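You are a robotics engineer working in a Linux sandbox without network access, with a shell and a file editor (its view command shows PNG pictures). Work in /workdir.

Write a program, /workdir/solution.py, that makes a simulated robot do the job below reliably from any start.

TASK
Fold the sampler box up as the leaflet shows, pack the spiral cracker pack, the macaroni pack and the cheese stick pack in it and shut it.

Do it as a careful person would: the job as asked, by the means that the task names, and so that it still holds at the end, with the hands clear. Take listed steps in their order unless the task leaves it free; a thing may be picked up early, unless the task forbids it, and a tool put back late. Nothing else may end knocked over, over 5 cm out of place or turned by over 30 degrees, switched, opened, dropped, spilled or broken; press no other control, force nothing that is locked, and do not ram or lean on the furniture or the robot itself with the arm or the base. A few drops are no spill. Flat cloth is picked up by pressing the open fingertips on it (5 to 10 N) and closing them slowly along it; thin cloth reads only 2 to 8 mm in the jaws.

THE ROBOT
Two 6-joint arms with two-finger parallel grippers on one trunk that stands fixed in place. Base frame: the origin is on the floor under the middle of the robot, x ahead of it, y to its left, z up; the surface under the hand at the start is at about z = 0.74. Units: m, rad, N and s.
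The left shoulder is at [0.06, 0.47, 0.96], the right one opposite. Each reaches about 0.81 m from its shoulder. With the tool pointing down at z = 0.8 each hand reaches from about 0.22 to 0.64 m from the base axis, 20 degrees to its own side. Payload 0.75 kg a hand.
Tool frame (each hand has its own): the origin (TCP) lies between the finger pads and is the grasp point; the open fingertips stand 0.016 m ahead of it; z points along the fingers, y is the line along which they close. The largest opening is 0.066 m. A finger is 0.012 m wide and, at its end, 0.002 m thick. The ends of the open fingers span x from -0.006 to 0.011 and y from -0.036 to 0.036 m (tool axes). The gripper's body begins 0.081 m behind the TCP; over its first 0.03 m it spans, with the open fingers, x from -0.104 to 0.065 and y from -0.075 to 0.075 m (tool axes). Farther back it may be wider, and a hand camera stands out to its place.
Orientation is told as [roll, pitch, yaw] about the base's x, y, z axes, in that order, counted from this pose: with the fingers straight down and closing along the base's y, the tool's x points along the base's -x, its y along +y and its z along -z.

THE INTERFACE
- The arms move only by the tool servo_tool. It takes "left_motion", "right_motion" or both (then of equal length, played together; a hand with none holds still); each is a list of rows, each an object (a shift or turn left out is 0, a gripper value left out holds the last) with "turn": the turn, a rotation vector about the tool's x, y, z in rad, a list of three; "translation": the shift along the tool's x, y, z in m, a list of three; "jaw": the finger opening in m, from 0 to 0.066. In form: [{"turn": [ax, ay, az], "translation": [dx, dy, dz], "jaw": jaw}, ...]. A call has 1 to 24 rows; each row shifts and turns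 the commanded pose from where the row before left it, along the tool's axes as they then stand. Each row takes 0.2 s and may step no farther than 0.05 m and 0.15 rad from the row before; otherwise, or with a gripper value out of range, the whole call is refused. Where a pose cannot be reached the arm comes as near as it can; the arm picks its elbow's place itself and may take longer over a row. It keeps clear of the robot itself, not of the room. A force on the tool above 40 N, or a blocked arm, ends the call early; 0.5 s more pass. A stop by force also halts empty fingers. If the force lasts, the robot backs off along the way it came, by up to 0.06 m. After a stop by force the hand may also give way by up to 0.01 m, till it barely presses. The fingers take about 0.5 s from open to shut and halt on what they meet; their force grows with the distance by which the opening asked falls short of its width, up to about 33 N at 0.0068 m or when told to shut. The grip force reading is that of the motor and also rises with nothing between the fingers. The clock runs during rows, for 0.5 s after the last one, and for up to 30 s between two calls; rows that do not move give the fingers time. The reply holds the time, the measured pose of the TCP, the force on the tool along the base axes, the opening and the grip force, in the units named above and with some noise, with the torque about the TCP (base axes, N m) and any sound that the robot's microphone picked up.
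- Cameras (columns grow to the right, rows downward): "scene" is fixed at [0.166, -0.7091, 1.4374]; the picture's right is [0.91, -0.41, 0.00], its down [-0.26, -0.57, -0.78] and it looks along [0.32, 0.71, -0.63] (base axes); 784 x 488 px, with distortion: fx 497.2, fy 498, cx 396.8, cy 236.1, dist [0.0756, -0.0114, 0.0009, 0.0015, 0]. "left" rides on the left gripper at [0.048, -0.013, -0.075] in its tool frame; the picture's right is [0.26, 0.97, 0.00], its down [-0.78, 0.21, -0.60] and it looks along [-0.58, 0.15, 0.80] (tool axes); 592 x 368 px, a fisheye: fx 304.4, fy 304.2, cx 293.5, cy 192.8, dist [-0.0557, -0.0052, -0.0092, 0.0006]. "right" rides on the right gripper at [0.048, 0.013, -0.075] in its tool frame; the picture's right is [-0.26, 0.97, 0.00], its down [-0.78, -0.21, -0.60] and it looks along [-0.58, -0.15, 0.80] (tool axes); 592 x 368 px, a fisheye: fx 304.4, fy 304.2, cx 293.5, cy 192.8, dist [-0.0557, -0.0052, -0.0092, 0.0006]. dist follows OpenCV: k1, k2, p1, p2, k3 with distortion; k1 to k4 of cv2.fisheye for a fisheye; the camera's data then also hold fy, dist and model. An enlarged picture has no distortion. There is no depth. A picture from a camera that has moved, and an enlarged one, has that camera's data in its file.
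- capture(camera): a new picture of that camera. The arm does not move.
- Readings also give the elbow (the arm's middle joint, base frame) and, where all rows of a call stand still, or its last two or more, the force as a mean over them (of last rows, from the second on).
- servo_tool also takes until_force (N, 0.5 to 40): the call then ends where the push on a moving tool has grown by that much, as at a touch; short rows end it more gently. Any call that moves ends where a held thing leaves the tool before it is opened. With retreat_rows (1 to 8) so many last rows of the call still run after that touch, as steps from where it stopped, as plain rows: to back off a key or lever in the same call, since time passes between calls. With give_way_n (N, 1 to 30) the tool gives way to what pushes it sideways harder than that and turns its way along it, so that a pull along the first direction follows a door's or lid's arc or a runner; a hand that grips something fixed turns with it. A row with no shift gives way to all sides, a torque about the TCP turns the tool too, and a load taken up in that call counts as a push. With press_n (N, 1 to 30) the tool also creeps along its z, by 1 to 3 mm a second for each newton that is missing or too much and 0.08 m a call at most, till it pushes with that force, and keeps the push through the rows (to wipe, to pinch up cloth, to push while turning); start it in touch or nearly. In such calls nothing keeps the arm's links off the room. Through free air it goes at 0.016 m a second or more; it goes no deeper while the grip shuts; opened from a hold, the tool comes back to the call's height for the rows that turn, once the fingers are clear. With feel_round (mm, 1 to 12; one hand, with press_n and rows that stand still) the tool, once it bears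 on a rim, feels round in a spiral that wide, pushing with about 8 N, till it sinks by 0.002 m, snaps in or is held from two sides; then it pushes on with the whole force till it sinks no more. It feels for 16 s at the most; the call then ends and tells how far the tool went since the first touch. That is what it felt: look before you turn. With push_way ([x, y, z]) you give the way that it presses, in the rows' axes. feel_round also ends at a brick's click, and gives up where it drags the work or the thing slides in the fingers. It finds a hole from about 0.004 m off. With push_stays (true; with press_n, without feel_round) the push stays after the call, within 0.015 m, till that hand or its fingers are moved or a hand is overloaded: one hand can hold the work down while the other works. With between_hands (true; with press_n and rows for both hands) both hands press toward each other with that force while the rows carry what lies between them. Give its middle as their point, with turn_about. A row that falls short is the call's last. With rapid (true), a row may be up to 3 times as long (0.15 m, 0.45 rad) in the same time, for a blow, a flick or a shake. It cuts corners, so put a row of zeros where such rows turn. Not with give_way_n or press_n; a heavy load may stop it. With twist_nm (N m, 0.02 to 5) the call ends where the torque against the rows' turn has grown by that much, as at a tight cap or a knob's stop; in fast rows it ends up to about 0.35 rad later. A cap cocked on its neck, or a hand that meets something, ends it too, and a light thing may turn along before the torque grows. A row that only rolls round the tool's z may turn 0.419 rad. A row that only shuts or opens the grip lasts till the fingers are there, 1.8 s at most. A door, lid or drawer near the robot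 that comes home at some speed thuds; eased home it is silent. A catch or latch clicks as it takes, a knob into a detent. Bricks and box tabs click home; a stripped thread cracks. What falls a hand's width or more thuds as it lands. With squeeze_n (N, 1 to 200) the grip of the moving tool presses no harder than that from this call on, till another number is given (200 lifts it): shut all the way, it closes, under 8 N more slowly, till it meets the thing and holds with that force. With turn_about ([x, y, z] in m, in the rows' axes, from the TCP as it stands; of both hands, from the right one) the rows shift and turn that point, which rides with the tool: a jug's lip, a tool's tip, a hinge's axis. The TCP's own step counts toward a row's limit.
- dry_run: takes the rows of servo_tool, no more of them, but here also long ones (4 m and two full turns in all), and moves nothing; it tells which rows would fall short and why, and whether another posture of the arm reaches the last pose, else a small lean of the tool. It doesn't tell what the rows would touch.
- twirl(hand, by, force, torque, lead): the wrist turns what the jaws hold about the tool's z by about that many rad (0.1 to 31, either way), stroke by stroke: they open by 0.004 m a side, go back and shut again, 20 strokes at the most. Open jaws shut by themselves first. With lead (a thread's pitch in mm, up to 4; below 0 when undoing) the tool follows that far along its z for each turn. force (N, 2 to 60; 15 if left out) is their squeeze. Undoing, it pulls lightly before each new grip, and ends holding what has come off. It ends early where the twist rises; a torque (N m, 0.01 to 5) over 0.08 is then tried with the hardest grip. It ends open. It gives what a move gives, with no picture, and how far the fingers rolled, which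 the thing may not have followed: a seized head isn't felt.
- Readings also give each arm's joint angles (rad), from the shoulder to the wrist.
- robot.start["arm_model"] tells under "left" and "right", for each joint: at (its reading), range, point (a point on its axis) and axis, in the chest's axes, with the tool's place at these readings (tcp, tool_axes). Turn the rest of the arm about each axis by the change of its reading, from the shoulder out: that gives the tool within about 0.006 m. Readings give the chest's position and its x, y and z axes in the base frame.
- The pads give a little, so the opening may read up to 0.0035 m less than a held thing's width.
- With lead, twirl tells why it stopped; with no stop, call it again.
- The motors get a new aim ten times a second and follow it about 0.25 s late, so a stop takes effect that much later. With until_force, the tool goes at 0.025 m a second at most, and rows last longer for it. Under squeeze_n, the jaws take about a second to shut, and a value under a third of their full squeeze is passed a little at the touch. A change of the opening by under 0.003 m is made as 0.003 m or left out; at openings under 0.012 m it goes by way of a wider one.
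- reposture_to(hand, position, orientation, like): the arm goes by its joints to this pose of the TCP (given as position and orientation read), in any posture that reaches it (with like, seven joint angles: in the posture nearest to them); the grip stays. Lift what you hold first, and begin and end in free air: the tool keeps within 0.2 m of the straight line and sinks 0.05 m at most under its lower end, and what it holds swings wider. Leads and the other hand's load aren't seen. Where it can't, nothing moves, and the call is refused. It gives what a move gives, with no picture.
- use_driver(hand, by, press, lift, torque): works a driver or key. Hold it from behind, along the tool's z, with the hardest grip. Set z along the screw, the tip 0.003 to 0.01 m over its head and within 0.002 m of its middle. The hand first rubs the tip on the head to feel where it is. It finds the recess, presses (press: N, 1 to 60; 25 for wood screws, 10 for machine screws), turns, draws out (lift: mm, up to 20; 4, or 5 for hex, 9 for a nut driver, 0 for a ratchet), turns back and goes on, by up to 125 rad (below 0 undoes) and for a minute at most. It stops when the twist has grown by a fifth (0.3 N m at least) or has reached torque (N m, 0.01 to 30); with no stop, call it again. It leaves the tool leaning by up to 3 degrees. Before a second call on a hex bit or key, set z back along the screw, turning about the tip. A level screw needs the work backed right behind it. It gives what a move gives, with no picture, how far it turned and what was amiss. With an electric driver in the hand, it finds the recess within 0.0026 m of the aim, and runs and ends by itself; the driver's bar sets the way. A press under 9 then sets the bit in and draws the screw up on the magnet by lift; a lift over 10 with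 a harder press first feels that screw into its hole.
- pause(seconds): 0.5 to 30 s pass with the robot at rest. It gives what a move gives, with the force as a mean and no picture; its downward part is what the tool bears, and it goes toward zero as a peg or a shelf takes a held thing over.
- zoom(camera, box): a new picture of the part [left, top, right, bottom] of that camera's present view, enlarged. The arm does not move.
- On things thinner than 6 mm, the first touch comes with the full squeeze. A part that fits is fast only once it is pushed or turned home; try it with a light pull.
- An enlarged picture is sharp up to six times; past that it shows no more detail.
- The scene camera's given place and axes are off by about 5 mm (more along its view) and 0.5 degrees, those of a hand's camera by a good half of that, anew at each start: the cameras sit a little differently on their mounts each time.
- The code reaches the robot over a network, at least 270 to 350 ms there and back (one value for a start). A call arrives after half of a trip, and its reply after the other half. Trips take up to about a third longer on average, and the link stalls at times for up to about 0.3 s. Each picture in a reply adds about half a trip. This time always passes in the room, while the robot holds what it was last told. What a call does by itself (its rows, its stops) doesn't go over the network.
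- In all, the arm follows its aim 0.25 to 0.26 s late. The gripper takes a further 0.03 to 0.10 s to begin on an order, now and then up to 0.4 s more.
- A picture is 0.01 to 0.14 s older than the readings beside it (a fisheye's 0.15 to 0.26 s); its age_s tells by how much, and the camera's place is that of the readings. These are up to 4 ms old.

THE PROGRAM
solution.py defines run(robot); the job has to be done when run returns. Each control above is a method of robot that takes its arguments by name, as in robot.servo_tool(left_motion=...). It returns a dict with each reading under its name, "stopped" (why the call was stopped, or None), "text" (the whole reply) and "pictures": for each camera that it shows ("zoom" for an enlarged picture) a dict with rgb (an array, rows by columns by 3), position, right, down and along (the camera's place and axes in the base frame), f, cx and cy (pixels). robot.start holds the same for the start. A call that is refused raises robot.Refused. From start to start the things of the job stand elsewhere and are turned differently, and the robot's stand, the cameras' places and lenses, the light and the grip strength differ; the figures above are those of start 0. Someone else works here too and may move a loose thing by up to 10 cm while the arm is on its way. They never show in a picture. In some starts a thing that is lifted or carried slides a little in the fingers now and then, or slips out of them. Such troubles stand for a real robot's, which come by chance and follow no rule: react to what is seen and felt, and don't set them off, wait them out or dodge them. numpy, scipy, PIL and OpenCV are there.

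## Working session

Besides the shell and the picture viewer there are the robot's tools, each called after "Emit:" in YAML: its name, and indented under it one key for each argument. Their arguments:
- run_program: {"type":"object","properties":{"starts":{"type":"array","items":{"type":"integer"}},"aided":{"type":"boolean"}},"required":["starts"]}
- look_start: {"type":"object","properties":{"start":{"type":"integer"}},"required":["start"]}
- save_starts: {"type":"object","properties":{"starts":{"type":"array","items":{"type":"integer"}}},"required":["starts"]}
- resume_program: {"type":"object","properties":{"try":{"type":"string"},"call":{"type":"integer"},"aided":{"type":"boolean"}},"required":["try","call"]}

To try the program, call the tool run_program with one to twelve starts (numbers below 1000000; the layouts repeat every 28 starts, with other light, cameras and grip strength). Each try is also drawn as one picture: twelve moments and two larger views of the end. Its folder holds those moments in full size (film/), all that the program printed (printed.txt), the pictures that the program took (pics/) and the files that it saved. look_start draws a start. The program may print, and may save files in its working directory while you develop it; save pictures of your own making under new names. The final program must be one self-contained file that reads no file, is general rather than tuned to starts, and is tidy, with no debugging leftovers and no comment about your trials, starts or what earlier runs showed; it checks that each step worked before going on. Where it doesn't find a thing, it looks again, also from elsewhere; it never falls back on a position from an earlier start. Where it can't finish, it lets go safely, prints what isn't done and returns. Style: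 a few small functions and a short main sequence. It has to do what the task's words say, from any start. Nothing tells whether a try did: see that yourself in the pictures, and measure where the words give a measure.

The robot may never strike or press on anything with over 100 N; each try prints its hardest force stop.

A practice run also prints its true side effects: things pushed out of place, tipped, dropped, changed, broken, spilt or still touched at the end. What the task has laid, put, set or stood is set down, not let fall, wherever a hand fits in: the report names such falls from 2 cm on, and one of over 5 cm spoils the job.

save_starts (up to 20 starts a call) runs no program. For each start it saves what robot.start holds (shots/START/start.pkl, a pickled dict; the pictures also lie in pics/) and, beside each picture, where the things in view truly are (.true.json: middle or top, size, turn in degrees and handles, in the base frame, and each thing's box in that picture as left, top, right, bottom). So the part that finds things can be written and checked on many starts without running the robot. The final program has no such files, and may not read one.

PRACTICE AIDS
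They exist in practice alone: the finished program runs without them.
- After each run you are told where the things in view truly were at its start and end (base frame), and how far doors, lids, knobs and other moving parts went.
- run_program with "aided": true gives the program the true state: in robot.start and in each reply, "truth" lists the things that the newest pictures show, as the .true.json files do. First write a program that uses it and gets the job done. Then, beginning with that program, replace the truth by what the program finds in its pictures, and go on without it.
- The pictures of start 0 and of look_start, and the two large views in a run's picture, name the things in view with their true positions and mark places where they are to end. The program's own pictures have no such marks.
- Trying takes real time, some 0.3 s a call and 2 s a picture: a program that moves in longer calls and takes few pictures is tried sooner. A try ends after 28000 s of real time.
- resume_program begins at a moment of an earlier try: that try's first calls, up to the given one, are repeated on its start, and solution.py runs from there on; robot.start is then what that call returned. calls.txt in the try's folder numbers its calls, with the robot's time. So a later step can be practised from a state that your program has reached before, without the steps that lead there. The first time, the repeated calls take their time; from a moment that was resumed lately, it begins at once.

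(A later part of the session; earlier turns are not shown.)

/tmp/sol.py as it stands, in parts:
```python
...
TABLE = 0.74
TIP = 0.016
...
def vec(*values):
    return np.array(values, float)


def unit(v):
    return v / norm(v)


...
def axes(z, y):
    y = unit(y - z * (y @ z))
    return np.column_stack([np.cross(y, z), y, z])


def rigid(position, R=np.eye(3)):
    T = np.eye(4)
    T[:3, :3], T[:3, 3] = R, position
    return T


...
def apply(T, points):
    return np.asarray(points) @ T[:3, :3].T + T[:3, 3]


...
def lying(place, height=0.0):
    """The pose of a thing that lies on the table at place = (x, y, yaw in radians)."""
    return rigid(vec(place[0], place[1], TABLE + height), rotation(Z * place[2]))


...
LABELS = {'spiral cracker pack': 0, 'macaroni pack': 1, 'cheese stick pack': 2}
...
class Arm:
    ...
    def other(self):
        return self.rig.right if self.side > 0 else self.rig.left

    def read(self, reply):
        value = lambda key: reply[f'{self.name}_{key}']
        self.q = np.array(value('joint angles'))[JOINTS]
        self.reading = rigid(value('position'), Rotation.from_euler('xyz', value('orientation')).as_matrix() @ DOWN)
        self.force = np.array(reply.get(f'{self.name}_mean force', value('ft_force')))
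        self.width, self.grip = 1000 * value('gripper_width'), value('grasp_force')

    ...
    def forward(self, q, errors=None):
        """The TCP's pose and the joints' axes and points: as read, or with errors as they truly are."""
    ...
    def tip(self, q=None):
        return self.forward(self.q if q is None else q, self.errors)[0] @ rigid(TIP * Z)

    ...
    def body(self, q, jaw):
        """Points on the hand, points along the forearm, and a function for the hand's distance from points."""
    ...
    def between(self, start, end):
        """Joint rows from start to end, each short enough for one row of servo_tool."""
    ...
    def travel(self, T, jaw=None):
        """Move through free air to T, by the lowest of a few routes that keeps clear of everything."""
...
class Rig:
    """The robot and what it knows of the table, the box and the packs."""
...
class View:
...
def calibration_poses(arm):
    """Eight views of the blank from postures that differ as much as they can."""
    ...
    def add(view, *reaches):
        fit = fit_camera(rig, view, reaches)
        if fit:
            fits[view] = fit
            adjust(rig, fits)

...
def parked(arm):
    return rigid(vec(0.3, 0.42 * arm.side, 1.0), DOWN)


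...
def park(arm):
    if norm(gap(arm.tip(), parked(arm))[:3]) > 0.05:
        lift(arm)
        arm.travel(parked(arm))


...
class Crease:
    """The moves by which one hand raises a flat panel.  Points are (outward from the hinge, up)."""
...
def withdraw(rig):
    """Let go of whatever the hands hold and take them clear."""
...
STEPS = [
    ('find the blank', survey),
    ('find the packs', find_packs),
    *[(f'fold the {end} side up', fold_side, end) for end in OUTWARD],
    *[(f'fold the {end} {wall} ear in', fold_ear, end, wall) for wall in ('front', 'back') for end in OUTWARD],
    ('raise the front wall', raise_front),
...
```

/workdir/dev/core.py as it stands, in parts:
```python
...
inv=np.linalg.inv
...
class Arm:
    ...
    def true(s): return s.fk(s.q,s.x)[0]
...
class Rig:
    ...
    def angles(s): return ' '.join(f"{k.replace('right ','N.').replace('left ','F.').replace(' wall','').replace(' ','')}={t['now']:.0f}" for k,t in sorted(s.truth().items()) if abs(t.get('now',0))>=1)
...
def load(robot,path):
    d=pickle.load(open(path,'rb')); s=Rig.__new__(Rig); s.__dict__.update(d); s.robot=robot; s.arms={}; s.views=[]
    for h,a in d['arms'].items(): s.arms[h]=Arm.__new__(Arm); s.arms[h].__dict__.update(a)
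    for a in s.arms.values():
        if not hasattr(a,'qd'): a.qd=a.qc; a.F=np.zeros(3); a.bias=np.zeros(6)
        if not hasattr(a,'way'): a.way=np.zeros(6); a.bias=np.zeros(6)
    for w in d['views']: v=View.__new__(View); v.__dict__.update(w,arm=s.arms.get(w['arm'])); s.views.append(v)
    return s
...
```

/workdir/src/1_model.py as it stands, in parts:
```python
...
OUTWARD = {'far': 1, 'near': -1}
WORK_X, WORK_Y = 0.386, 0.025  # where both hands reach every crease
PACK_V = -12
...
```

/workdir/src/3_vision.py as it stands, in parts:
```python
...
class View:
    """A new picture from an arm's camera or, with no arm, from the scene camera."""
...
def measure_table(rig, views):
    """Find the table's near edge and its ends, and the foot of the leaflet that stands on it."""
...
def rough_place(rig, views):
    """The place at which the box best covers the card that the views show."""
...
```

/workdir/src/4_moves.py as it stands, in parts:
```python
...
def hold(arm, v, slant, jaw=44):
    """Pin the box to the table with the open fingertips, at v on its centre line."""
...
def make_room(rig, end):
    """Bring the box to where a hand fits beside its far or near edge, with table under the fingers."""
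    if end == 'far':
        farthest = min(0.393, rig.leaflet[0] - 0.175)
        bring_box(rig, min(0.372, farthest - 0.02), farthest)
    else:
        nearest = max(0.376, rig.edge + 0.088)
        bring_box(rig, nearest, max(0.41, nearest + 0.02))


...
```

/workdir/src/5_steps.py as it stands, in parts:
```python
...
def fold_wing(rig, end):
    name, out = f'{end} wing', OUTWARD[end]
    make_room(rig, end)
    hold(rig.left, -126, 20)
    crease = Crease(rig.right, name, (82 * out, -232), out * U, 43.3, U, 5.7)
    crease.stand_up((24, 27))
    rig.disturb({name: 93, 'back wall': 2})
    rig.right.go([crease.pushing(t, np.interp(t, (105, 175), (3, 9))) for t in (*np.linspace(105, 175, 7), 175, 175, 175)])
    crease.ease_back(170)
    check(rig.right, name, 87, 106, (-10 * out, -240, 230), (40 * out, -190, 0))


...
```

```bash
cd /workdir && cat dev/t12.py; python3 - <<'E'
import json,pickle
t=json.load(open('shots/13/pics/000_scene.true.json'))
print(type(t)); 
for x in (t if isinstance(t,list) else t.get('things',t))[:20]: print(json.dumps(x)[:330])
s=pickle.load(open('shots/13/start.pkl','rb')); print([k for k in s])
E
ls runs/054_start13 runs/054_start13/pics | head -40; tail -5 runs/054_start13/calls.txt | cut -c1-200
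```

```text
import json,glob,numpy as np
for s in range(28):
    T={}
    for f in glob.glob(f'/workdir/shots/{s}/pics/*.true.json')+glob.glob(f'/workdir/shots/{s}/*.true.json'):
        d=json.load(open(f)); d=d if isinstance(d,list) else d.get('things',d)
        for t in d: T[t['name']]=t
    if s==0: print({k:v for k,v in T['macaroni pack'].items()})
    b=T.get('sampler box'); l=T.get('sampler box leaflet'); line=f"{s:2d} box {b['centre'][0]:.2f} {b['centre'][1]:5.2f} {((b['yaw']+360)%360)-180:4.0f} leaf {l['centre'][0]:.2f} {l['centre'][1]:5.2f}" if b and l else f'{s:2d} ?'
    for n,sy in(('spiral cracker pack',.47),('macaroni pack',.47),('cheese stick pack',-.47)):
        t=T.get(n)
        if t: c=t['centre']; az=np.degrees(np.arctan2(c[1]-sy,c[0]-.06)); line+=f" | {c[0]:.2f} {c[1]:5.2f} r{np.hypot(c[0]-.06,c[1]-sy):.2f} y{t['yaw']:4.0f} rel{(t['yaw']+90-az+90)%180-90:4.0f}"
        else: line+=' | -'
    print(line)
<class 'dict'>
{"name": "sampler box", "centre": [0.411, 0.001, 0.741], "size": [0.173, 0.163, 0.003], "yaw": -179.0, "tilt": 0, "foot_top_z": [0.74, 0.743], "box": [320, 234, 430, 282]}
{"name": "spiral cracker pack", "centre": [0.624, 0.186, 0.754], "size": [0.038, 0.105, 0.028], "yaw": 34.0, "tilt": 0, "foot_top_z": [0.74, 0.768], "box": [394, 153, 422, 178]}
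{"name": "sampler box inside", "top": [0.411, -0.001, 0.743], "size": [0.146, 0.126], "yaw": -179.0}
{"name": "macaroni pack", "centre": [0.476, 0.299, 0.754], "size": [0.038, 0.105, 0.028], "yaw": 73.0, "tilt": 0, "foot_top_z": [0.74, 0.768], "box": [302, 152, 332, 176]}
{"name": "cheese stick pack", "centre": [0.37, -0.385, 0.754], "size": [0.038, 0.105, 0.028], "yaw": -119.0, "tilt": 0, "foot_top_z": [0.74, 0.768], "box": [454, 397, 522, 434]}
{"name": "sampler box right back ear", "centre": [0.301, -0.107, 0.741], "handles": [[0.305, -0.129, 0.741]], "moves": "turns", "axis": [-1.0, -0.01, 0.0], "pivot": [0.3, -0.079, 0.741], "now": 0.0, "shut_open": [90.0, 0.0]}
{"name": "sampler box back wall", "centre": [0.413, -0.106, 0.741], "moves": "turns", "axis": [-1.0, -0.01, 0.0], "pivot": [0.412, -0.081, 0.741], "now": -0.0, "shut_open": [90.0, 0.0], "box": [400, 262, 446, 300]}
{"name": "sampler box right side", "centre": [0.299, -0.001, 0.741], "moves": "turns", "axis": [-0.01, 1.0, 0.0], "pivot": [0.325, 0.0, 0.741], "now": 0.0, "shut_open": [90.0, 0.0], "box": [300, 255, 332, 284]}
{"name": "sampler box right lid wing", "centre": [0.312, -0.213, 0.741], "handles": [[0.297, -0.225, 0.741]], "moves": "turns", "axis": [-0.01, 1.0, 0.0], "pivot": [0.332, -0.209, 0.741], "now": 0.0, "shut_open": [90.0, 0.0], "box": [409, 360, 430, 389]}
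{"name": "sampler box lid", "centre": [0.414, -0.208, 0.741], "moves": "turns", "axis": [-1.0, -0.01, 0.0], "pivot": [0.413, -0.132, 0.741], "now": 0.0, "shut_open": [90.0, 0.0], "box": [407, 280, 498, 386]}
{"name": "sampler box right front ear", "centre": [0.298, 0.107, 0.741], "handles": [[0.302, 0.13, 0.741]], "moves": "turns", "axis": [1.0, 0.01, 0.0], "pivot": [0.297, 0.078, 0.741], "now": -0.0, "shut_open": [90.0, 0.0], "box": [291, 238, 319, 267]}
{"name": "sampler box inner wall", "centre": [0.409, 0.166, 0.741], "handles": [[0.409, 0.183, 0.741]], "moves": "turns", "axis": [1.0, 0.01, 0.0], "pivot": [0.409, 0.14, 0.741], "now": -0.0, "shut_open": [90.0, 0.0], "box": [296, 195, 346, 236]}
{"name": "sampler box wall top", "centre": [0.409, 0.137, 0.741], "moves": "turns", "axis": [1.0, 0.01, 0.0], "pivot": [0.41, 0.134, 0.741], "now": -0.0, "shut_open": [90.0, 0.0], "box": [306, 216, 344, 238]}
{"name": "sampler box front wall", "centre": [0.41, 0.108, 0.741], "moves": "turns", "axis": [1.0, 0.01, 0.0], "pivot": [0.41, 0.083, 0.741], "now": -0.0, "shut_open": [90.0, 0.0], "box": [306, 218, 344, 254]}
{"name": "sampler box left back ear", "centre": [0.525, -0.104, 0.741], "handles": [[0.515, -0.126, 0.741]], "moves": "turns", "axis": [-1.0, -0.01, 0.0], "pivot": [0.525, -0.076, 0.741], "now": 0.0, "shut_open": [90.0, 0.0], "box": [430, 250, 462, 279]}
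{"name": "sampler box leaflet", "centre": [0.641, -0.124, 0.89], "size": [0.42, 0.095, 0.3], "yaw": -90.0, "tilt": 0, "foot_top_z": [0.74, 1.04], "box": [416, 76, 631, 325]}
['stopped', 'text', 'time_s', 'left_position', 'left_orientation', 'left_ft_force', 'left_wrist_torque', 'left_gripper_width', 'left_grasp_force', 'left_joint angles', 'left_elbow', 'right_position', 'right_orientation', 'right_ft_force', 'right_wrist_torque', 'right_gripper_width', 'right_grasp_force', 'right_joint angles', 'right_elbow', 'chest position', 'chest axes', 'pictures', 'arm_model']
runs/054_start13:
calls.txt
film
film.png
lid72.pkl
log.txt
packed.pkl
pics
printed.txt
solution.py

runs/054_start13/pics:
417_zoom.json
417_zoom.png
447_zoom.json
447_zoom.png
379 841.3 s servo_tool
380 850.2 s pause
381 852.2 s servo_tool
382 863.1 s pause
383 863.5 s zoom
```

View /workdir/start0/pics/000_scene.png

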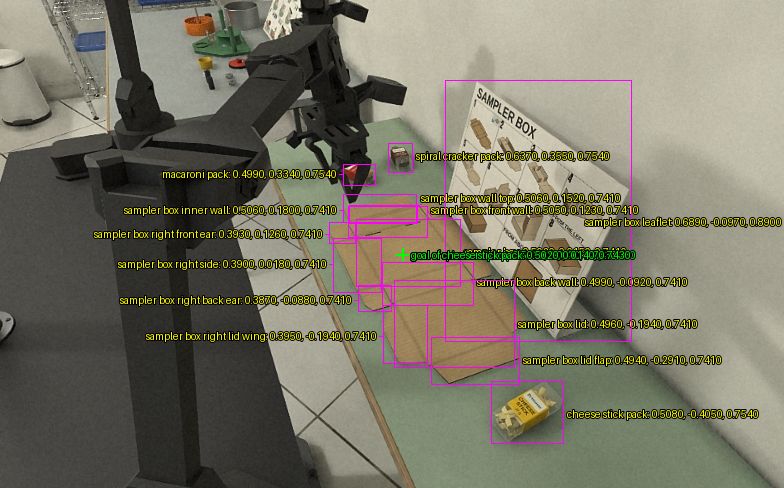

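```bash
cd /workdir && cat > dev/fake2.py <<'E'
# offline kinematic check of src/*.py: python3 dev/fake2.py [-v] [-x X] starts...
import sys,os,glob,json,pickle,time,traceback
import numpy as np
src=''.join(open(f).read() for f in sorted(glob.glob('/workdir/src/[0-9]_*.py')))
G={'__name__':'sol'}; exec(compile(src,'sol','exec'),G); globals().update({k:v for k,v in G.items() if not k.startswith('__')})
VERB='-v' in sys.argv
def truth(s):
    T={}
    for f in glob.glob(f'/workdir/shots/{s}/pics/*.true.json'):
        d=json.load(open(f)); d=d if isinstance(d,list) else d.get('things',d)
        for t in d: T[t['name']]=t
    return T
S={}
def caller():
    f=sys._getframe(2); names=[]
    while f:
        if f.f_code.co_filename=='sol' and f.f_code.co_name not in('go','play','persist','run'): names.append(f.f_code.co_name+(':%d'%f.f_lineno if not names else ''))
        f=f.f_back
    return '<'.join(names[:3])
def play(rig,plans,**kw):
    rows={}
    for arm,plan in plans.items():
        starts=[arm.sent]+[q for q,_ in plan]
        rows[arm]=[(p,j) for st,(q,j) in zip(starts,plan) for p in arm.between(st,q)]
    n=max(map(len,rows.values())); st={}; who=caller()
    def note(k,v): st[k]=min(st.get(k,9),v)
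    things=rig.things() if who.startswith('travel') and rig.place is not None else None
    for i in range(n):
        for arm,pl in rows.items():
            q,j=pl[min(i,len(pl)-1)]; arm.q=arm.sent=q
            if j is not None: arm.width=max(j,3)
        if rig.leaflet is None or (i%2 and i<n-1): continue
        for arm in rows:
            q=arm.q if (i<n-1 and not np.any(arm.push)) else arm.aim; h=arm.name[0]
            note(h+'lim',np.minimum(q-arm.limits[:,0],arm.limits[:,1]-q).min()); note(h+'q4',q[4]); note(h+'elbow',q[2])
            hand,fore,dist=arm.body(q,arm.width); oh,of,od=arm.other.body(arm.other.aim if arm.other not in rows or np.any(arm.other.push) else arm.other.q,arm.other.width)
            note(h+'room',min(S['room'](hand).min(),S['room'](fore).min()-0.04)); note(h+'plat',np.maximum(hand[:,0]-0.185,hand[:,2]-0.84).min())
            note(h+'hands',min(dist(oh),od(hand))); note(h+'arms',min(dist(of)-.035,od(fore)-.035,np.linalg.norm(fore[:,None]-of,axis=2).min()-.07))
            note(h+'body',hand[:120,2].min()-0.74)
            if things is not None: note(h+'things',dist(things))
    for arm in rows:
        arm.q=arm.aim; arm.reading=arm.forward(arm.q)[0]; arm.force=-arm.push*1.5; arm.grip=5
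        if arm.width<4 and 'pick_up' in who: arm.width=37
    rig.heard='click'; S['t']+=0.2*n+0.9*((n+23)//24); S['calls']+=(n+23)//24
    lim={'lim':0.08,'q4':0.25,'elbow':0.3,'hands':0.008,'arms':0.01,'plat':0.008,'room':0.012,'body':0.005,'things':0.008}
    bad={k:round(float(v),3) for k,v in st.items() if v<lim[k[1:]]}
    if bad or VERB: print('   ',S['step'],'|',who,*([f'{a.name[0]}{np.round(a.q,2)}' for a in rows] if VERB else []),*[f'{k}={v}' for k,v in bad.items()])
class FView:
    def __init__(s,rig,arm=None):
        s.arm=arm; S['pics']+=1; S['t']+=0.5
        if arm: 
            m=axes(unit(vec(-0.58,0.15*arm.side,0.8)),vec(0.26*arm.side,0.97,0)); s.pose=arm.tip()@rigid(vec(0.048,-0.013*arm.side,-0.075-TIP),m)
def f_fit_box(rig,views,loose=()):
    rig.disturbed-=set(loose); return True
def f_fit_pack(rig,view,name):
    if name in rig.packs and name in S['moved']: S['packs'][name]=rig.packs[name]
    T=S['packs'][name]; p=apply(np.linalg.inv(view.pose),T[:3,3])
    return T if p[2]>0 and np.hypot(p[0],p[1])/p[2]<0.9 else None
def f_survey(rig):
    t=S['truth']; b=t['sampler box']; rig.place=vec(*b['centre'][:2],np.radians((b['yaw']+360)%360-180))
    l=t['sampler box leaflet']; rig.edge=round((l['centre'][0]-0.385-0.005)/0.05)*0.05+0.005
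    rig.leaflet=(l['centre'][0]-0.04,l['centre'][1]-0.21,l['centre'][1]+0.21); rig.ends=(-0.6,0.62)
    foot=rig.leaflet
    def room(points):
        x,y,z=points.T; sheet=np.maximum(foot[0]-0.005+0.25*np.minimum(z-TABLE,0.35)-x,np.maximum(y-foot[2],foot[1]-y)); return np.minimum(sheet,rig.edge+0.435-x)
    S['room']=room
    if 'cal' in sys.argv:
        rig.play({arm:arm.plan([parked(arm)]) for arm in rig.arms}); keep=rig.leaflet; rig.leaflet=rig.edge+0.335,-1,1
        for arm in rig.arms:
            for T in calibration_poses(arm): arm.travel(T)
            park(arm)
        rig.leaflet=keep
    else: rig.play({arm:arm.plan([parked(arm)]) for arm in rig.arms})
pick=G['pick_up']
def f_pick(rig,name,goals,side):
    r=pick(rig,name,goals,side)
    if r: S['moved'].add(name); S['packs'][name]=rig.packs[name]; print('    moved',name,np.round(rig.packs[name][:2,3],3)) if 'put' not in S['step'] or len(side)>1 else 0
    return r
pinch=Crease.pinch
Crease.pinch=lambda *a: pinch(*a) or True
Crease.felt_angle=lambda s:160
Rig.play=play; Rig.pause=lambda rig,s:S.__setitem__('t',S['t']+s+0.4)
G.update(View=FView,fit_box=f_fit_box,fit_pack=f_fit_pack,search_angles=lambda *a:None,pick_up=f_pick)
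for s in [int(a) for a in sys.argv[1:] if a.isdigit()]:
    class R: start=pickle.load(open(f'/workdir/shots/{s}/start.pkl','rb'))
    t=truth(s); S.update(truth=t,t=0,calls=0,pics=0,moved=set(),packs={n:lying((*t[n]['centre'][:2],np.radians(t[n]['yaw']))) if n in t else lying((.45,.5 if 'cheese' not in n else -.45,0)) for n in LABELS})
    rig=Rig(R); t0=time.time(); print('START',s)
    for what,step,*args in STEPS:
        S['step']=what
        try: (f_survey if step is survey else step)(rig,*args)
        except Trouble as e:
            tb=traceback.extract_tb(sys.exc_info()[2]); print('  TROUBLE',what,e,'<'.join(f'{f.name}:{f.lineno}' for f in tb[::-1][1:5])); 
            if step in(survey,find_packs) or 'far side' in what: break
            try: withdraw(rig)
            except Trouble as e: print('  withdraw',e)
        if what=='fold the far side up': print('    place',np.round(rig.place,3),'edge',rig.edge)
    print(f"  robot {S['t']:.0f}s calls {S['calls']} pics {S['pics']} cpu {time.time()-t0:.0f}s")
E
cat src/[0-9]_*.py > /tmp/sol.py; time python3 dev/fake2.py cal 13 2>&1 | cut -c1-220 | head -70
```

```text
START 13
    moved cheese stick pack [ 0.375 -0.425]
    place [0.386 0.025 0.   ] edge 0.255
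  TROUBLE fold the far wing in a pose is out of the left arm's reach plan:337<go:354<press:896<hold:906
  TROUBLE fold the near wing in a pose is out of the left arm's reach plan:337<go:354<press:896<hold:906
    put the spiral cracker pack in | pick_up:1100<set_aside<put_in lroom=0.01
    put the spiral cracker pack in | travel:371<pick_up<set_aside lroom=0.011
    moved spiral cracker pack [0.57  0.395]
    put the macaroni pack in | push_outward:1161<put_in llim=0.04
  robot 832s calls 283 pics 49 cpu 8s
real	0m8.740s
user	0m8.674s
sys	0m0.168s
```

```bash
cd /workdir && cat > dev/reach.py <<'E'
# per-step reach map over box places
import sys,io,contextlib
args=sys.argv[1:]; sys.argv=['x']
exec(open('/workdir/dev/fake2.py').read())
G['bring_box']=lambda *a,**k:None
class R: start=pickle.load(open('/workdir/shots/13/start.pkl','rb'))
t=truth(13); xs=(.36,.375,.39,.405,.42); ys=(0.0,.015,.03,.045,.06)
for what,step,*a in STEPS[2:]:
    if 'put' in what or (args and not any(k in what for k in args)): continue
    print(what)
    for y in ys:
        line=f'  y={y:.3f}'
        for x in xs:
            S.update(truth=t,t=0,calls=0,pics=0,moved=set(),step='')
            rig=Rig(R); f_survey(rig); rig.edge=.305; rig.leaflet=(.65,-1,1); S['room']=rig.room; rig.place=vec(x,y,0)
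            ang={}
            for w,st,*b in STEPS[2:]:
                if w==what: break
                if st is fold_side: ang.update({f'{b[0]} side':91,f'{b[0]} front ear':-35,f'{b[0]} back ear':-35})
                if st is fold_ear: ang[f'{b[0]} {b[1]} ear']=92
                if st is raise_front: ang.update({'front wall':50,'inner wall':30})
                if st is roll_front_over: ang.update({'front wall':90,'inner wall':90,'wall top':90})
                if st is fold_back_and_flap: ang.update({'flap':56,'back wall':3})
                if st is fold_wing: ang[f'{b[0]} wing']=93
                if st is raise_lid: ang['back wall']=24
            rig.angles.update(ang)
            buf=io.StringIO()
            with contextlib.redirect_stdout(buf):
                try: step(rig,*a); r='ok'
                except Trouble as e:
                    tb=traceback.extract_tb(sys.exc_info()[2]); r='X'+str(e).split()[-3][0]+':'+[f.name for f in tb if f.name not in('plan','go','require','travel','press')][-1][:6]
            w={}
            for tok in buf.getvalue().split():
                if '=' in tok: k,v=tok.split('='); w[k]=min(w.get(k,9),float(v))
            line+=' | '+(r if r!='ok' else ' '.join(f'{k}={v}' for k,v in w.items()) or 'ok').ljust(16)
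        print(line)
E
time python3 dev/reach.py 2>&1 | cut -c1-200
```

```text
fold the far side up
  y=0.000 | ok               | ok               | Xl:pinch         | Xl:stand_        | Xl:stand_       
  y=0.015 | ok               | ok               | lhands=0.008     | Xl:pinch         | Xl:stand_       
  y=0.030 | llim=0.073       | ok               | ok               | llim=0.068 lhands=0.008 | Xl:pinch        
  y=0.045 | llim=0.054       | ok               | ok               | lhands=0.008     | llim=0.045 lhands=0.008
  y=0.060 | llim=0.04        | ok               | ok               | lhands=0.008     | lhands=0.008    
fold the near side up
  y=0.000 | lplat=-0.014     | lplat=-0.0       | ok               | ok               | ok              
  y=0.015 | lplat=-0.014     | lplat=-0.0       | ok               | ok               | ok              
  y=0.030 | lplat=-0.014     | lplat=-0.0       | ok               | ok               | ok              
  y=0.045 | lplat=-0.014     | lplat=-0.0       | ok               | ok               | ok              
  y=0.060 | lplat=-0.014     | lplat=-0.0       | ok               | ok               | ok              
fold the far front ear in
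  y=0.000 | ok               | ok               | ok               | ok               | ok              
  y=0.015 | ok               | ok               | ok               | ok               | ok              
  y=0.030 | ok               | ok               | ok               | ok               | ok              
  y=0.045 | ok               | ok               | ok               | ok               | ok              
  y=0.060 | ok               | ok               | ok               | ok               | ok              
fold the near front ear in
  y=0.000 | ok               | ok               | ok               | ok               | ok              
  y=0.015 | llim=0.06        | ok               | ok               | ok               | ok              
  y=0.030 | ok               | ok               | ok               | ok               | ok              
  y=0.045 | ok               | ok               | ok               | ok               | ok              
  y=0.060 | ok               | ok               | llim=0.059       | ok               | ok              
fold the far back ear in
  y=0.000 | ok               | ok               | ok               | ok               | ok              
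  y=0.015 | ok               | ok               | ok               | ok               | ok              
  y=0.030 | ok               | ok               | ok               | ok               | rlim=0.06       
  y=0.045 | ok               | ok               | ok               | rlim=0.05        | Xr:fold_e       
  y=0.060 | ok               | ok               | Xr:fold_e        | Xr:fold_e        | Xr:fold_e       
fold the near back ear in
  y=0.000 | ok               | ok               | ok               | ok               | ok              
  y=0.015 | ok               | ok               | ok               | ok               | ok              
  y=0.030 | ok               | ok               | ok               | ok               | ok              
  y=0.045 | ok               | ok               | ok               | ok               | ok              
  y=0.060 | ok               | ok               | ok               | ok               | ok              
raise the front wall
  y=0.000 | ok               | ok               | ok               | llim=0.079       | Xl:raise_       
  y=0.015 | ok               | ok               | ok               | ok               | ok              
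  y=0.030 | ok               | ok               | ok               | ok               | ok              
  y=0.045 | ok               | ok               | ok               | ok               | ok              
  y=0.060 | ok               | ok               | ok               | ok               | ok              
roll the inner wall over
  y=0.000 | ok               | ok               | ok               | ok               | ok              
  y=0.015 | ok               | ok               | ok               | ok               | ok              
  y=0.030 | ok               | ok               | ok               | ok               | ok              
  y=0.045 | ok               | ok               | ok               | ok               | ok              
  y=0.060 | ok               | ok               | ok               | ok               | ok              
fold the back wall and the flap
  y=0.000 | ok               | ok               | ok               | ok               | ok              
  y=0.015 | ok               | ok               | ok               | ok               | ok              
  y=0.030 | ok               | ok               | ok               | ok               | ok              
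  y=0.045 | ok               | ok               | ok               | ok               | Xr:fold_b       
  y=0.060 | ok               | ok               | ok               | Xr:fold_b        | Xr:fold_b       
fold the far wing in
  y=0.000 | Xl:hold          | Xl:hold          | Xl:hold          | Xl:hold          | Xl:hold         
  y=0.015 | llim=0.056 rlim=0.07 | Xl:hold          | Xl:hold          | Xl:hold          | Xl:hold         
  y=0.030 | ok               | ok               | Xl:bear          | Xl:hold          | Xl:hold         
  y=0.045 | ok               | ok               | ok               | llim=0.059       | Xl:hold         
  y=0.060 | ok               | ok               | ok               | ok               | llim=0.079      
fold the near wing in
  y=0.000 | Xl:hold          | Xl:hold          | Xl:hold          | Xl:hold          | Xl:hold         
  y=0.015 | llim=0.056 rplat=-0.007 | Xl:hold          | Xl:hold          | Xl:hold          | Xl:hold         
  y=0.030 | rplat=-0.007     | rplat=0.008      | Xl:bear          | Xl:hold          | Xl:hold         
  y=0.045 | rplat=-0.007     | rplat=0.008      | ok               | llim=0.059       | Xl:hold         
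  y=0.060 | rplat=-0.007     | rplat=0.008      | ok               | ok               | llim=0.079      
raise the lid
  y=0.000 | ok               | ok               | ok               | ok               | ok              
  y=0.015 | ok               | ok               | ok               | ok               | ok              
  y=0.030 | ok               | ok               | ok               | ok               | ok              
  y=0.045 | ok               | ok               | ok               | ok               | ok              
  y=0.060 | ok               | ok               | ok               | ok               | ok              
shut the lid
  y=0.000 | ok               | ok               | ok               | ok               | ok              
  y=0.015 | ok               | ok               | ok               | ok               | ok              
  y=0.030 | ok               | ok               | ok               | ok               | ok              
  y=0.045 | ok               | ok               | ok               | ok               | ok              
  y=0.060 | ok               | ok               | ok               | ok               | ok              
real	1m37.584s
user	1m37.025s
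sys	0m0.353s
```

```bash
cd /workdir && python3 - <<'E'
import re
def sub(f,a,b,n=1):
    s=open(f).read(); assert s.count(a)>=1,(f,a); open(f,'w').write(s.replace(a,b) if n==0 else s.replace(a,b,n))
sub('src/1_model.py','WORK_X, WORK_Y = 0.386, 0.025','WORK_X, WORK_Y = 0.387, 0.034')
sub('src/5_steps.py','hold(rig.left, -126, 20)','hold(rig.left, -126, 25)')
sub('src/4_moves.py','nearest = max(0.376, rig.edge + 0.088)','nearest = max(0.38, rig.edge + 0.088)')
E
cat > dev/sub.py <<'E'
def sub(f,a,b):
    f='/workdir/src/'+{1:'1_model.py',2:'2_robot.py',3:'3_vision.py',4:'4_moves.py',5:'5_steps.py'}[f] if isinstance(f,int) else f
    s=open(f).read(); assert s.count(a)==1,(f,s.count(a),a); open(f,'w').write(s.replace(a,b))
E
(python3 dev/fake2.py cal $(seq 0 13) > /tmp/f1.txt 2>&1 & python3 dev/fake2.py cal $(seq 14 27) > /tmp/f2.txt 2>&1; wait); cat /tmp/f1.txt /tmp/f2.txt | grep -v "robot\|place \[" | sed 's/ the / /g;s/ pack / /;s/a pose is out of//' | cut -c1-170 | head -190
```

```text
START 0
    put spiral cracker in | travel:371<look<find_pack llim=0.074 lthings=0.0
  TROUBLE put macaroni in  left arm's reach plan:337<go:354<push_outward:1161<put_in:1183
START 1
Traceback (most recent call last):
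  File "/workdir/dev/fake2.py", line 90, in <module>
    try: (f_survey if step is survey else step)(rig,*args)
         ~~~~~~~~~~~~~~~~~~~~~~~~~~~~~~~~~~~~~~^^^^^^^^^^^
  File "/workdir/dev/fake2.py", line 61, in f_survey
    l=t['sampler box leaflet']; rig.edge=round((l['centre'][0]-0.385-0.005)/0.05)*0.05+0.005
      ~^^^^^^^^^^^^^^^^^^^^^^^
KeyError: 'sampler box leaflet'
START 14
    moved cheese stick [ 0.515 -0.41 ]
    moved spiral cracker [0.575 0.35 ]
    put spiral cracker in | travel:371<look<find_pack llim=0.078 lthings=0.0
  TROUBLE put macaroni in  left arm's reach plan:337<go:354<push_outward:1161<put_in:1183
START 15
Traceback (most recent call last):
  File "/workdir/dev/fake2.py", line 90, in <module>
    try: (f_survey if step is survey else step)(rig,*args)
         ~~~~~~~~~~~~~~~~~~~~~~~~~~~~~~~~~~~~~~^^^^^^^^^^^
  File "/workdir/dev/fake2.py", line 61, in f_survey
    l=t['sampler box leaflet']; rig.edge=round((l['centre'][0]-0.385-0.005)/0.05)*0.05+0.005
      ~^^^^^^^^^^^^^^^^^^^^^^^
KeyError: 'sampler box leaflet'
```

```bash
cd /workdir && python3 - <<'E'
import sys,pickle,json,glob,numpy as np
src=''.join(open(f).read() for f in sorted(glob.glob('/workdir/src/[0-9]_*.py'))); exec(src)
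def truth(s):
    T={}
    for f in glob.glob(f'/workdir/shots/{s}/pics/*.true.json'):
        d=json.load(open(f)); d=d if isinstance(d,list) else d.get('things',d)
        for t in d: T[t['name']]=t
    return T
for s in range(28):
    st=pickle.load(open(f'shots/{s}/start.pkl','rb'))
    class Rb:
        start=st
        def capture(self,camera): return st
    rig=Rig(Rb()); t=truth(s); b=t.get('sampler box'); l=t.get('sampler box leaflet')
    views=[View(rig),View(rig,rig.left),View(rig,rig.right)]
    p=rough_place(rig,views); measure_table(rig,views)
    tp=vec(*b['centre'][:2],np.radians((b['yaw']+360)%360-180))
    print(s,np.round(tp*(1,1,57.3),3),'err',np.round((p-tp)*(1000,1000,57.3)),'edge %.3f'%rig.edge,np.round(rig.ends,2),np.round(rig.leaflet,3),'true leaf',l and l['centre'][:2])
E
```

```text
0 [ 0.502  0.015 -2.   ] err [6. 9. 2.] edge 0.246 [-0.63  0.62] [ 0.546 -0.744 -0.672] true leaf [0.689, -0.097]
1 [  0.476   0.129 -16.001] err [-4.  3.  1.] edge 0.306 [-0.72  0.61] [ 0.656 -0.244  0.168] true leaf None
2 [ 0.416  0.107 -6.   ] err [ 0. -3. -3.] edge 0.226 [-0.74  0.6 ] [ 0.598 -0.124  0.088] true leaf None
3 [ 0.459  0.007 -5.   ] err [ 5.  1. -1.] edge 0.302 [-0.77  0.55] [ 0.646 -0.304  0.096] true leaf None
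4 [ 0.445  0.184 16.001] err [-25.   8.   2.] edge 0.296 [-0.59  0.71] [ 0.626 -0.136  0.264] true leaf None
5 [ 0.452  0.143 -6.   ] err [-16. -11.  -3.] edge 0.290 [-0.66  0.71] [ 0.632 -0.052  0.244] true leaf None
6 [  0.385   0.039 -20.001] err [ 7. -3. -1.] edge 0.224 [-0.8   0.56] [ 0.602 -0.3    0.152] true leaf None
7 [ 0.344  0.078 13.001] err [-4. -2.  2.] edge 0.206 [-0.71  0.6 ] [ 0.546 -0.092  0.084] true leaf [0.585, -0.039]
8 [  0.348   0.094 -13.001] err [-8.  6.  1.] edge 0.176 [-0.8   0.64] [0.546 0.028 0.276] true leaf None
9 [  0.387   0.097 -15.001] err [-7.  3.  0.] edge 0.256 [-0.61  0.64] [ 0.584 -0.036  0.152] true leaf None
10 [ 0.435  0.093 13.001] err [-3.  3.  5.] edge 0.290 [-0.68  0.63] [ 0.658 -0.084  0.196] true leaf None
11 [  0.332   0.138 -14.001] err [20.  2. -1.] edge 0.220 [-0.64  0.72] [ 0.564 -0.152  0.204] true leaf None
12 [0.395 0.148 3.   ] err [-7. 16.  0.] edge 0.254 [-0.65  0.68] [ 0.59  -0.044  0.16 ] true leaf None
13 [0.411 0.001 1.   ] err [-7. -9.  2.] edge 0.250 [-0.8   0.54] [ 0.632 -0.34  -0.024] true leaf [0.641, -0.124]
14 [ 0.433  0.015 -1.   ] err [-13.  -7.   1.] edge 0.302 [-0.76  0.54] [ 0.642 -0.308  0.092] true leaf [0.685, -0.109]
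15 [ 4.7000e-01  5.0000e-03 -1.7001e+01] err [-14.  -5.   2.] edge 0.270 [-0.78  0.54] [ 0.64  -0.292  0.116] true leaf None
16 [ 0.346 -0.025  0.   ] err [-6. -7.  0.] edge 0.198 [-0.76  0.54] [ 0.544 -0.176  0.108] true leaf [0.588, -0.098]
17 [  0.46    0.099 -13.001] err [-12.   5.  -2.] edge 0.300 [-0.56  0.72] [ 0.636 -0.14   0.26 ] true leaf None
18 [  0.472   0.084 -24.002] err [  4. -12.   0.] edge 0.302 [-0.79  0.59] [ 0.672 -0.24   0.024] true leaf None
19 [  0.447   0.062 -10.001] err [-11.  -6.  -2.] edge 0.296 [-0.66  0.65] [ 0.63  -0.148  0.084] true leaf None
20 [  0.488   0.056 -18.001] err [-8. -4. -3.] edge 0.310 [-0.72  0.56] [ 0.708 -0.204 -0.068] true leaf None
21 [ 0.389 -0.079 -9.001] err [11. -1.  0.] edge 0.206 [-0.8   0.52] [ 0.558 -0.292  0.132] true leaf None
22 [ 0.451  0.152 15.001] err [ -3. -12.   0.] edge 0.298 [-0.65  0.7 ] [0.632 0.008 0.124] true leaf None
23 [ 0.407  0.101 -6.   ] err [-7. -1.  0.] edge 0.252 [-0.74  0.67] [ 0.648 -0.192  0.12 ] true leaf [0.64, 0.011]
24 [ 3.4800e-01  1.9000e-02 -3.4003e+01] err [-4.  1.  1.] edge 0.198 [-0.79  0.55] [ 0.54  -0.084  0.164] true leaf None
25 [ 4.0100e-01 -2.2000e-02 -3.6003e+01] err [-1.  2.  0.] edge 0.240 [-0.77  0.58] [ 0.59  -0.336  0.012] true leaf None
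26 [0.395 0.062 5.   ] err [  9. -10.   1.] edge 0.266 [-0.72  0.74] [ 0.598 -0.216  0.08 ] true leaf None
27 [ 0.477 -0.015  2.   ] err [-1.  3. -2.] edge 0.352 [-0.74  0.58] [ 0.704 -0.304  0.04 ] true leaf None
```

```bash
cd /workdir && python3 - <<'E'
import sys; sys.path.insert(0,'dev')
from sub import sub
sub('dev/fake2.py',"""    l=t['sampler box leaflet']; rig.edge=round((l['centre'][0]-0.385-0.005)/0.05)*0.05+0.005
    rig.leaflet=(l['centre'][0]-0.04,l['centre'][1]-0.21,l['centre'][1]+0.21); rig.ends=(-0.6,0.62)
""","""    rig.edge=0.205+0.05*int('2212221001201122022220210112'[S.get('s',13)]); yc=t['sampler box leaflet']['centre'][1] if 'sampler box leaflet' in t else rig.place[1]-0.1
    rig.leaflet=(rig.edge+0.34,yc-0.21,yc+0.21); rig.ends=(yc-0.66,yc+0.66)
""")
sub('dev/fake2.py',"S.update(truth=t,t=0,calls=0,pics=0,moved=set(),packs","S.update(s=s,truth=t,t=0,calls=0,pics=0,moved=set(),packs")
E
cat > dev/fa.sh <<'E'
#!/bin/bash
cd /workdir; cat src/[0-9]_*.py > /tmp/sol.py
(python3 dev/fake2.py $1 $(seq 0 13) > /tmp/f1.txt 2>&1 & python3 dev/fake2.py $1 $(seq 14 27) > /tmp/f2.txt 2>&1; wait); cat /tmp/f1.txt /tmp/f2.txt > /tmp/f.txt
grep -v "robot\|place \[" /tmp/f.txt | sed 's/ the / /g;s/ pack / /;s/a pose is out of//;s/  */ /g' | cut -c1-150
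E
chmod +x dev/fa.sh; dev/fa.sh cal > /tmp/o.txt; wc /tmp/o.txt; grep -v "START\|moved" /tmp/o.txt | sed 's/=[-0-9.]*//g' | sort | uniq -c | sort -rn | head -60
```

```text
 175 1031 8384 /tmp/o.txt
     15  put spiral cracker in | travel:371<look<find_pack lthings
     13  TROUBLE put macaroni in left arm's reach plan:337<go:354<push_outward:1161<put_in:1183
     12  put spiral cracker in | travel:371<look<find_pack llim lthings
     10  fold far side up | pinch:1008<break_in<stand_up lroom
     10  fold far side up | pinch:1005<break_in<stand_up lroom
     10  fold far side up | bear:885<pinch<break_in lroom
     10  find blank | travel:371 llim
      5  roll inner wall over | roll_front_over:1290 lroom
      5  roll inner wall over | roll_front_over:1284 lroom
      5  roll inner wall over | roll_front_over:1279 lroom
      5  roll inner wall over | lift:873<inspect<check lroom
      5  find blank | travel:371 rlim
      2  put spiral cracker in | pick_up:1100<set_aside<put_in lroom
      2  put macaroni in | travel:371<pick_up<set_aside lroom
      2  put macaroni in | pick_up:1100<set_aside<put_in lroom
      1  put spiral cracker in | travel:371<pick_up<set_aside lroom
      1  put spiral cracker in | travel:371<look<find_pack lroom lthings
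      1  put spiral cracker in | pick_up:1095<put_in llim
      1  put spiral cracker in | pick_up:1094<put_in llim
```

```bash
cd /workdir && grep -E "lroom|llim|rlim" /tmp/o.txt | sed 's/.*| //' | sort | uniq -c | sort -k2,2 | cut -c1-120 | head -60; grep -E "START|moved" /tmp/o.txt | tr '\n' ' ' | sed 's/START/\nS/g;s/moved//g;s/ cracker//g;s/ stick//g' | grep "\["
```

```text
     10 bear:885<pinch<break_in lroom=0.008
      5 lift:873<inspect<check lroom=0.01
      1 pick_up:1094<put_in llim=0.069
      1 pick_up:1095<put_in llim=0.069
      1 pick_up:1100<set_aside<put_in lroom=-0.003
      1 pick_up:1100<set_aside<put_in lroom=-0.016
      1 pick_up:1100<set_aside<put_in lroom=0.002
      1 pick_up:1100<set_aside<put_in lroom=0.01
     10 pinch:1005<break_in<stand_up lroom=0.009
     10 pinch:1008<break_in<stand_up lroom=0.011
      5 roll_front_over:1279 lroom=0.01
      5 roll_front_over:1284 lroom=0.01
      5 roll_front_over:1290 lroom=0.01
      1 travel:371 llim=0.04
      1 travel:371 llim=0.052
      1 travel:371 llim=0.06
      1 travel:371 llim=0.065
      1 travel:371 llim=0.067
      1 travel:371 llim=0.074
      1 travel:371 llim=0.078
      1 travel:371 llim=0.08
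      1 travel:371 rlim=0.048
      1 travel:371 rlim=0.051
      2 travel:371 llim=0.048
      3 travel:371 rlim=0.079
      1 travel:371<look<find_pack llim=0.071 lthings=0.0
      1 travel:371<look<find_pack llim=0.072 lthings=0.0
      1 travel:371<look<find_pack llim=0.075 lthings=0.0
      1 travel:371<look<find_pack llim=0.076 lthings=0.0
      1 travel:371<look<find_pack llim=0.077 lthings=0.0
      1 travel:371<look<find_pack llim=0.078 lthings=0.0
      1 travel:371<look<find_pack lroom=0.006 lthings=0.0
      2 travel:371<look<find_pack llim=0.073 lthings=0.0
      4 travel:371<look<find_pack llim=0.074 lthings=0.0
      1 travel:371<pick_up<set_aside lroom=-0.004
      1 travel:371<pick_up<set_aside lroom=0.005
      1 travel:371<pick_up<set_aside lroom=0.011
S 1   cheese [ 0.41 -0.41]   macaroni [0.575 0.35 ] 
S 3   spiral [0.485 0.335] 
S 4   cheese [ 0.56 -0.365]   spiral [0.575 0.41 ] 
S 5   cheese [ 0.575 -0.35 ]   macaroni [0.515 0.425] 
S 7   cheese [ 0.37 -0.41]   spiral [0.49 0.335] 
S 8   cheese [ 0.445 -0.41 ] 
S 10   cheese [ 0.38 -0.41] 
S 11   cheese [ 0.325 -0.41 ] 
S 12   cheese [ 0.57 -0.35] 
S 13   spiral [0.57 0.395] 
S 14   cheese [ 0.515 -0.41 ]   spiral [0.575 0.35 ] 
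S 15   macaroni [0.425 0.335] 
S 16   macaroni [0.37 0.35]   spiral [0.52 0.32]   cheese [ 0.52 -0.425] 
S 17   cheese [ 0.395 -0.41 ] 
S 19   spiral [0.56 0.305] 
S 21   spiral [0.49 0.335]   macaroni [0.31 0.335] 
S 22   cheese [ 0.38 -0.41] 
S 23   cheese [ 0.345 -0.41 ]   spiral [0.57 0.335] 
S 24   spiral [0.505 0.455] 
S 25   macaroni [0.33 0.335]   cheese [ 0.405 -0.41 ] 
S 27   spiral [0.425 0.335]   macaroni [0.545 0.26 ] 
```

```bash
cd /workdir && df -h . | tail -1; sed -n '/^def true_place/,/^def follow/p;/def save/,/^def aim/p' dev/core.py; head -8 dev/core.py; head -c 900 runs/054_start13/pics/417_zoom.json; ls runs/028_start0/pics | head -8; head -12 runs/028_start0/calls.txt; tail -5 runs/054_start13/log.txt | cut -c1-300
```

```text
/dev/vda        252G  4.5G   77G   6% /
    def save(s,name):
        rb=s.robot; s.robot=None; pickle.dump(todict(s),open(f'{name}.pkl','wb')); s.robot=rb; log('SAVED',name,'at call',s.n)
def todict(s):
    return dict({k:v for k,v in s.__dict__.items() if k not in('arms','views')},arms={h:a.__dict__ for h,a in s.arms.items()},views=[dict(v.__dict__,arm=v.arm.name if v.arm else None) for v in s.views])
def load(robot,path):
    d=pickle.load(open(path,'rb')); s=Rig.__new__(Rig); s.__dict__.update(d); s.robot=robot; s.arms={}; s.views=[]
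    for h,a in d['arms'].items(): s.arms[h]=Arm.__new__(Arm); s.arms[h].__dict__.update(a)
    for a in s.arms.values():
        if not hasattr(a,'qd'): a.qd=a.qc; a.F=np.zeros(3); a.bias=np.zeros(6)
        if not hasattr(a,'way'): a.way=np.zeros(6); a.bias=np.zeros(6)
    for w in d['views']: v=View.__new__(View); v.__dict__.update(w,arm=s.arms.get(w['arm'])); s.views.append(v)
    return s
def aim(h,eye,target,roll):
def true_place(rig):
    t=rig.truth(); b=t['sampler box']; c=np.array(b['centre'][:2]); y=np.radians(b['yaw']+180); ys=[]
    for k in('lid','front wall','inner wall','back wall','lid flap','wall top'):
        if k in t: d=np.array(t[k]['centre'][:2])-c; d*=np.sign(d@A(-np.sin(y),np.cos(y))); ys.append((np.arctan2(-d[0],d[1]),d@d))
    if ys: y=np.average([a for a,_ in ys],weights=[w for _,w in ys])
    return A(*c,(y+np.pi)%(2*np.pi)-np.pi)
def follow_truth(rig):
import numpy as np, pickle, cv2
from scipy.spatial.transform import Rotation as Rot
np.set_printoptions(precision=4, suppress=True, linewidth=200)
DOWN=np.diag([-1.,1,-1]); TABLE=0.74; TIP=0.016; HANDS=('left','right')
def log(*a):
    with open('log.txt','a') as f: print(*a,file=f)
STIFF=np.array([90,165,185,60,135,28.]); STICK=np.array([4.2,10.8,8.7,4,3,5])/1000
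A=lambda *a: np.array(a,float)
{"position": [0.0751, -0.5169, 1.6062], "right": [0.7977, -0.603, 0.0], "down": [-0.4791, -0.6337, -0.6074], "along": [0.3662, 0.4845, -0.7944], "f": 2067.4, "cx": 563.6, "cy": 259.2, "age_s": 0.097}000_left.json
000_left.png
000_right.json
000_right.png
000_scene.json
000_scene.png
1 2.9 s servo_tool
2 5.6 s servo_tool
378 alone w=0.0 g=0.0 [ 4.4 33.9 75.2] [ 4.4 33.9 75.2] [-4 -8  3] front=89 inner=91 F.frontear=90 F.lidwing=93 F.side=90 lid=83 lidflap=93 N.frontear=90 N.lidwing=89 N.side=89 walltop=88 ([0.401, 0.042], 178.0) 
379 press w=0.0 g=0.3 [ 1.  33.5 49.5] [ 1.  33.5 49.5] [ 0 -1  6] front=89 inner=91 F.frontear=90 F.lidwing=93 F.side=90 lid=95 lidflap=85 N.frontear=90 N.lidwing=89 N.side=90 walltop=88 ([0.4, 0.042], 179.0) 
380 held w=0.0 g=0.3 [ 0.9 33.7 49.7] [ 0.9 33.7 49.7] [1 0 8] front=89 inner=91 F.frontear=90 F.lidwing=93 F.side=90 lid=95 lidflap=85 N.frontear=90 N.lidwing=89 N.side=90 walltop=88 ([0.4, 0.042], 179.0) 
381 off w=0.0 g=0.1 [  0.7  32.2 162.6] [  0.7  32.2 162.6] [ 0  0 -4] front=89 inner=91 F.frontear=90 F.lidwing=93 F.side=90 lid=95 lidflap=85 N.frontear=90 N.lidwing=89 N.side=90 walltop=88 ([0.4, 0.042], 179.0) 
382 later w=0.0 g=0.1 [  1.4  33.1 168.1] [  1.4  33.1 168.1] [ 1  1 -3] front=89 inner=91 F.frontear=90 F.lidwing=93 F.side=90 lid=95 lidflap=85 N.frontear=90 N.lidwing=89 N.side=90 walltop=88 ([0.4, 0.042], 179.0) 
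```

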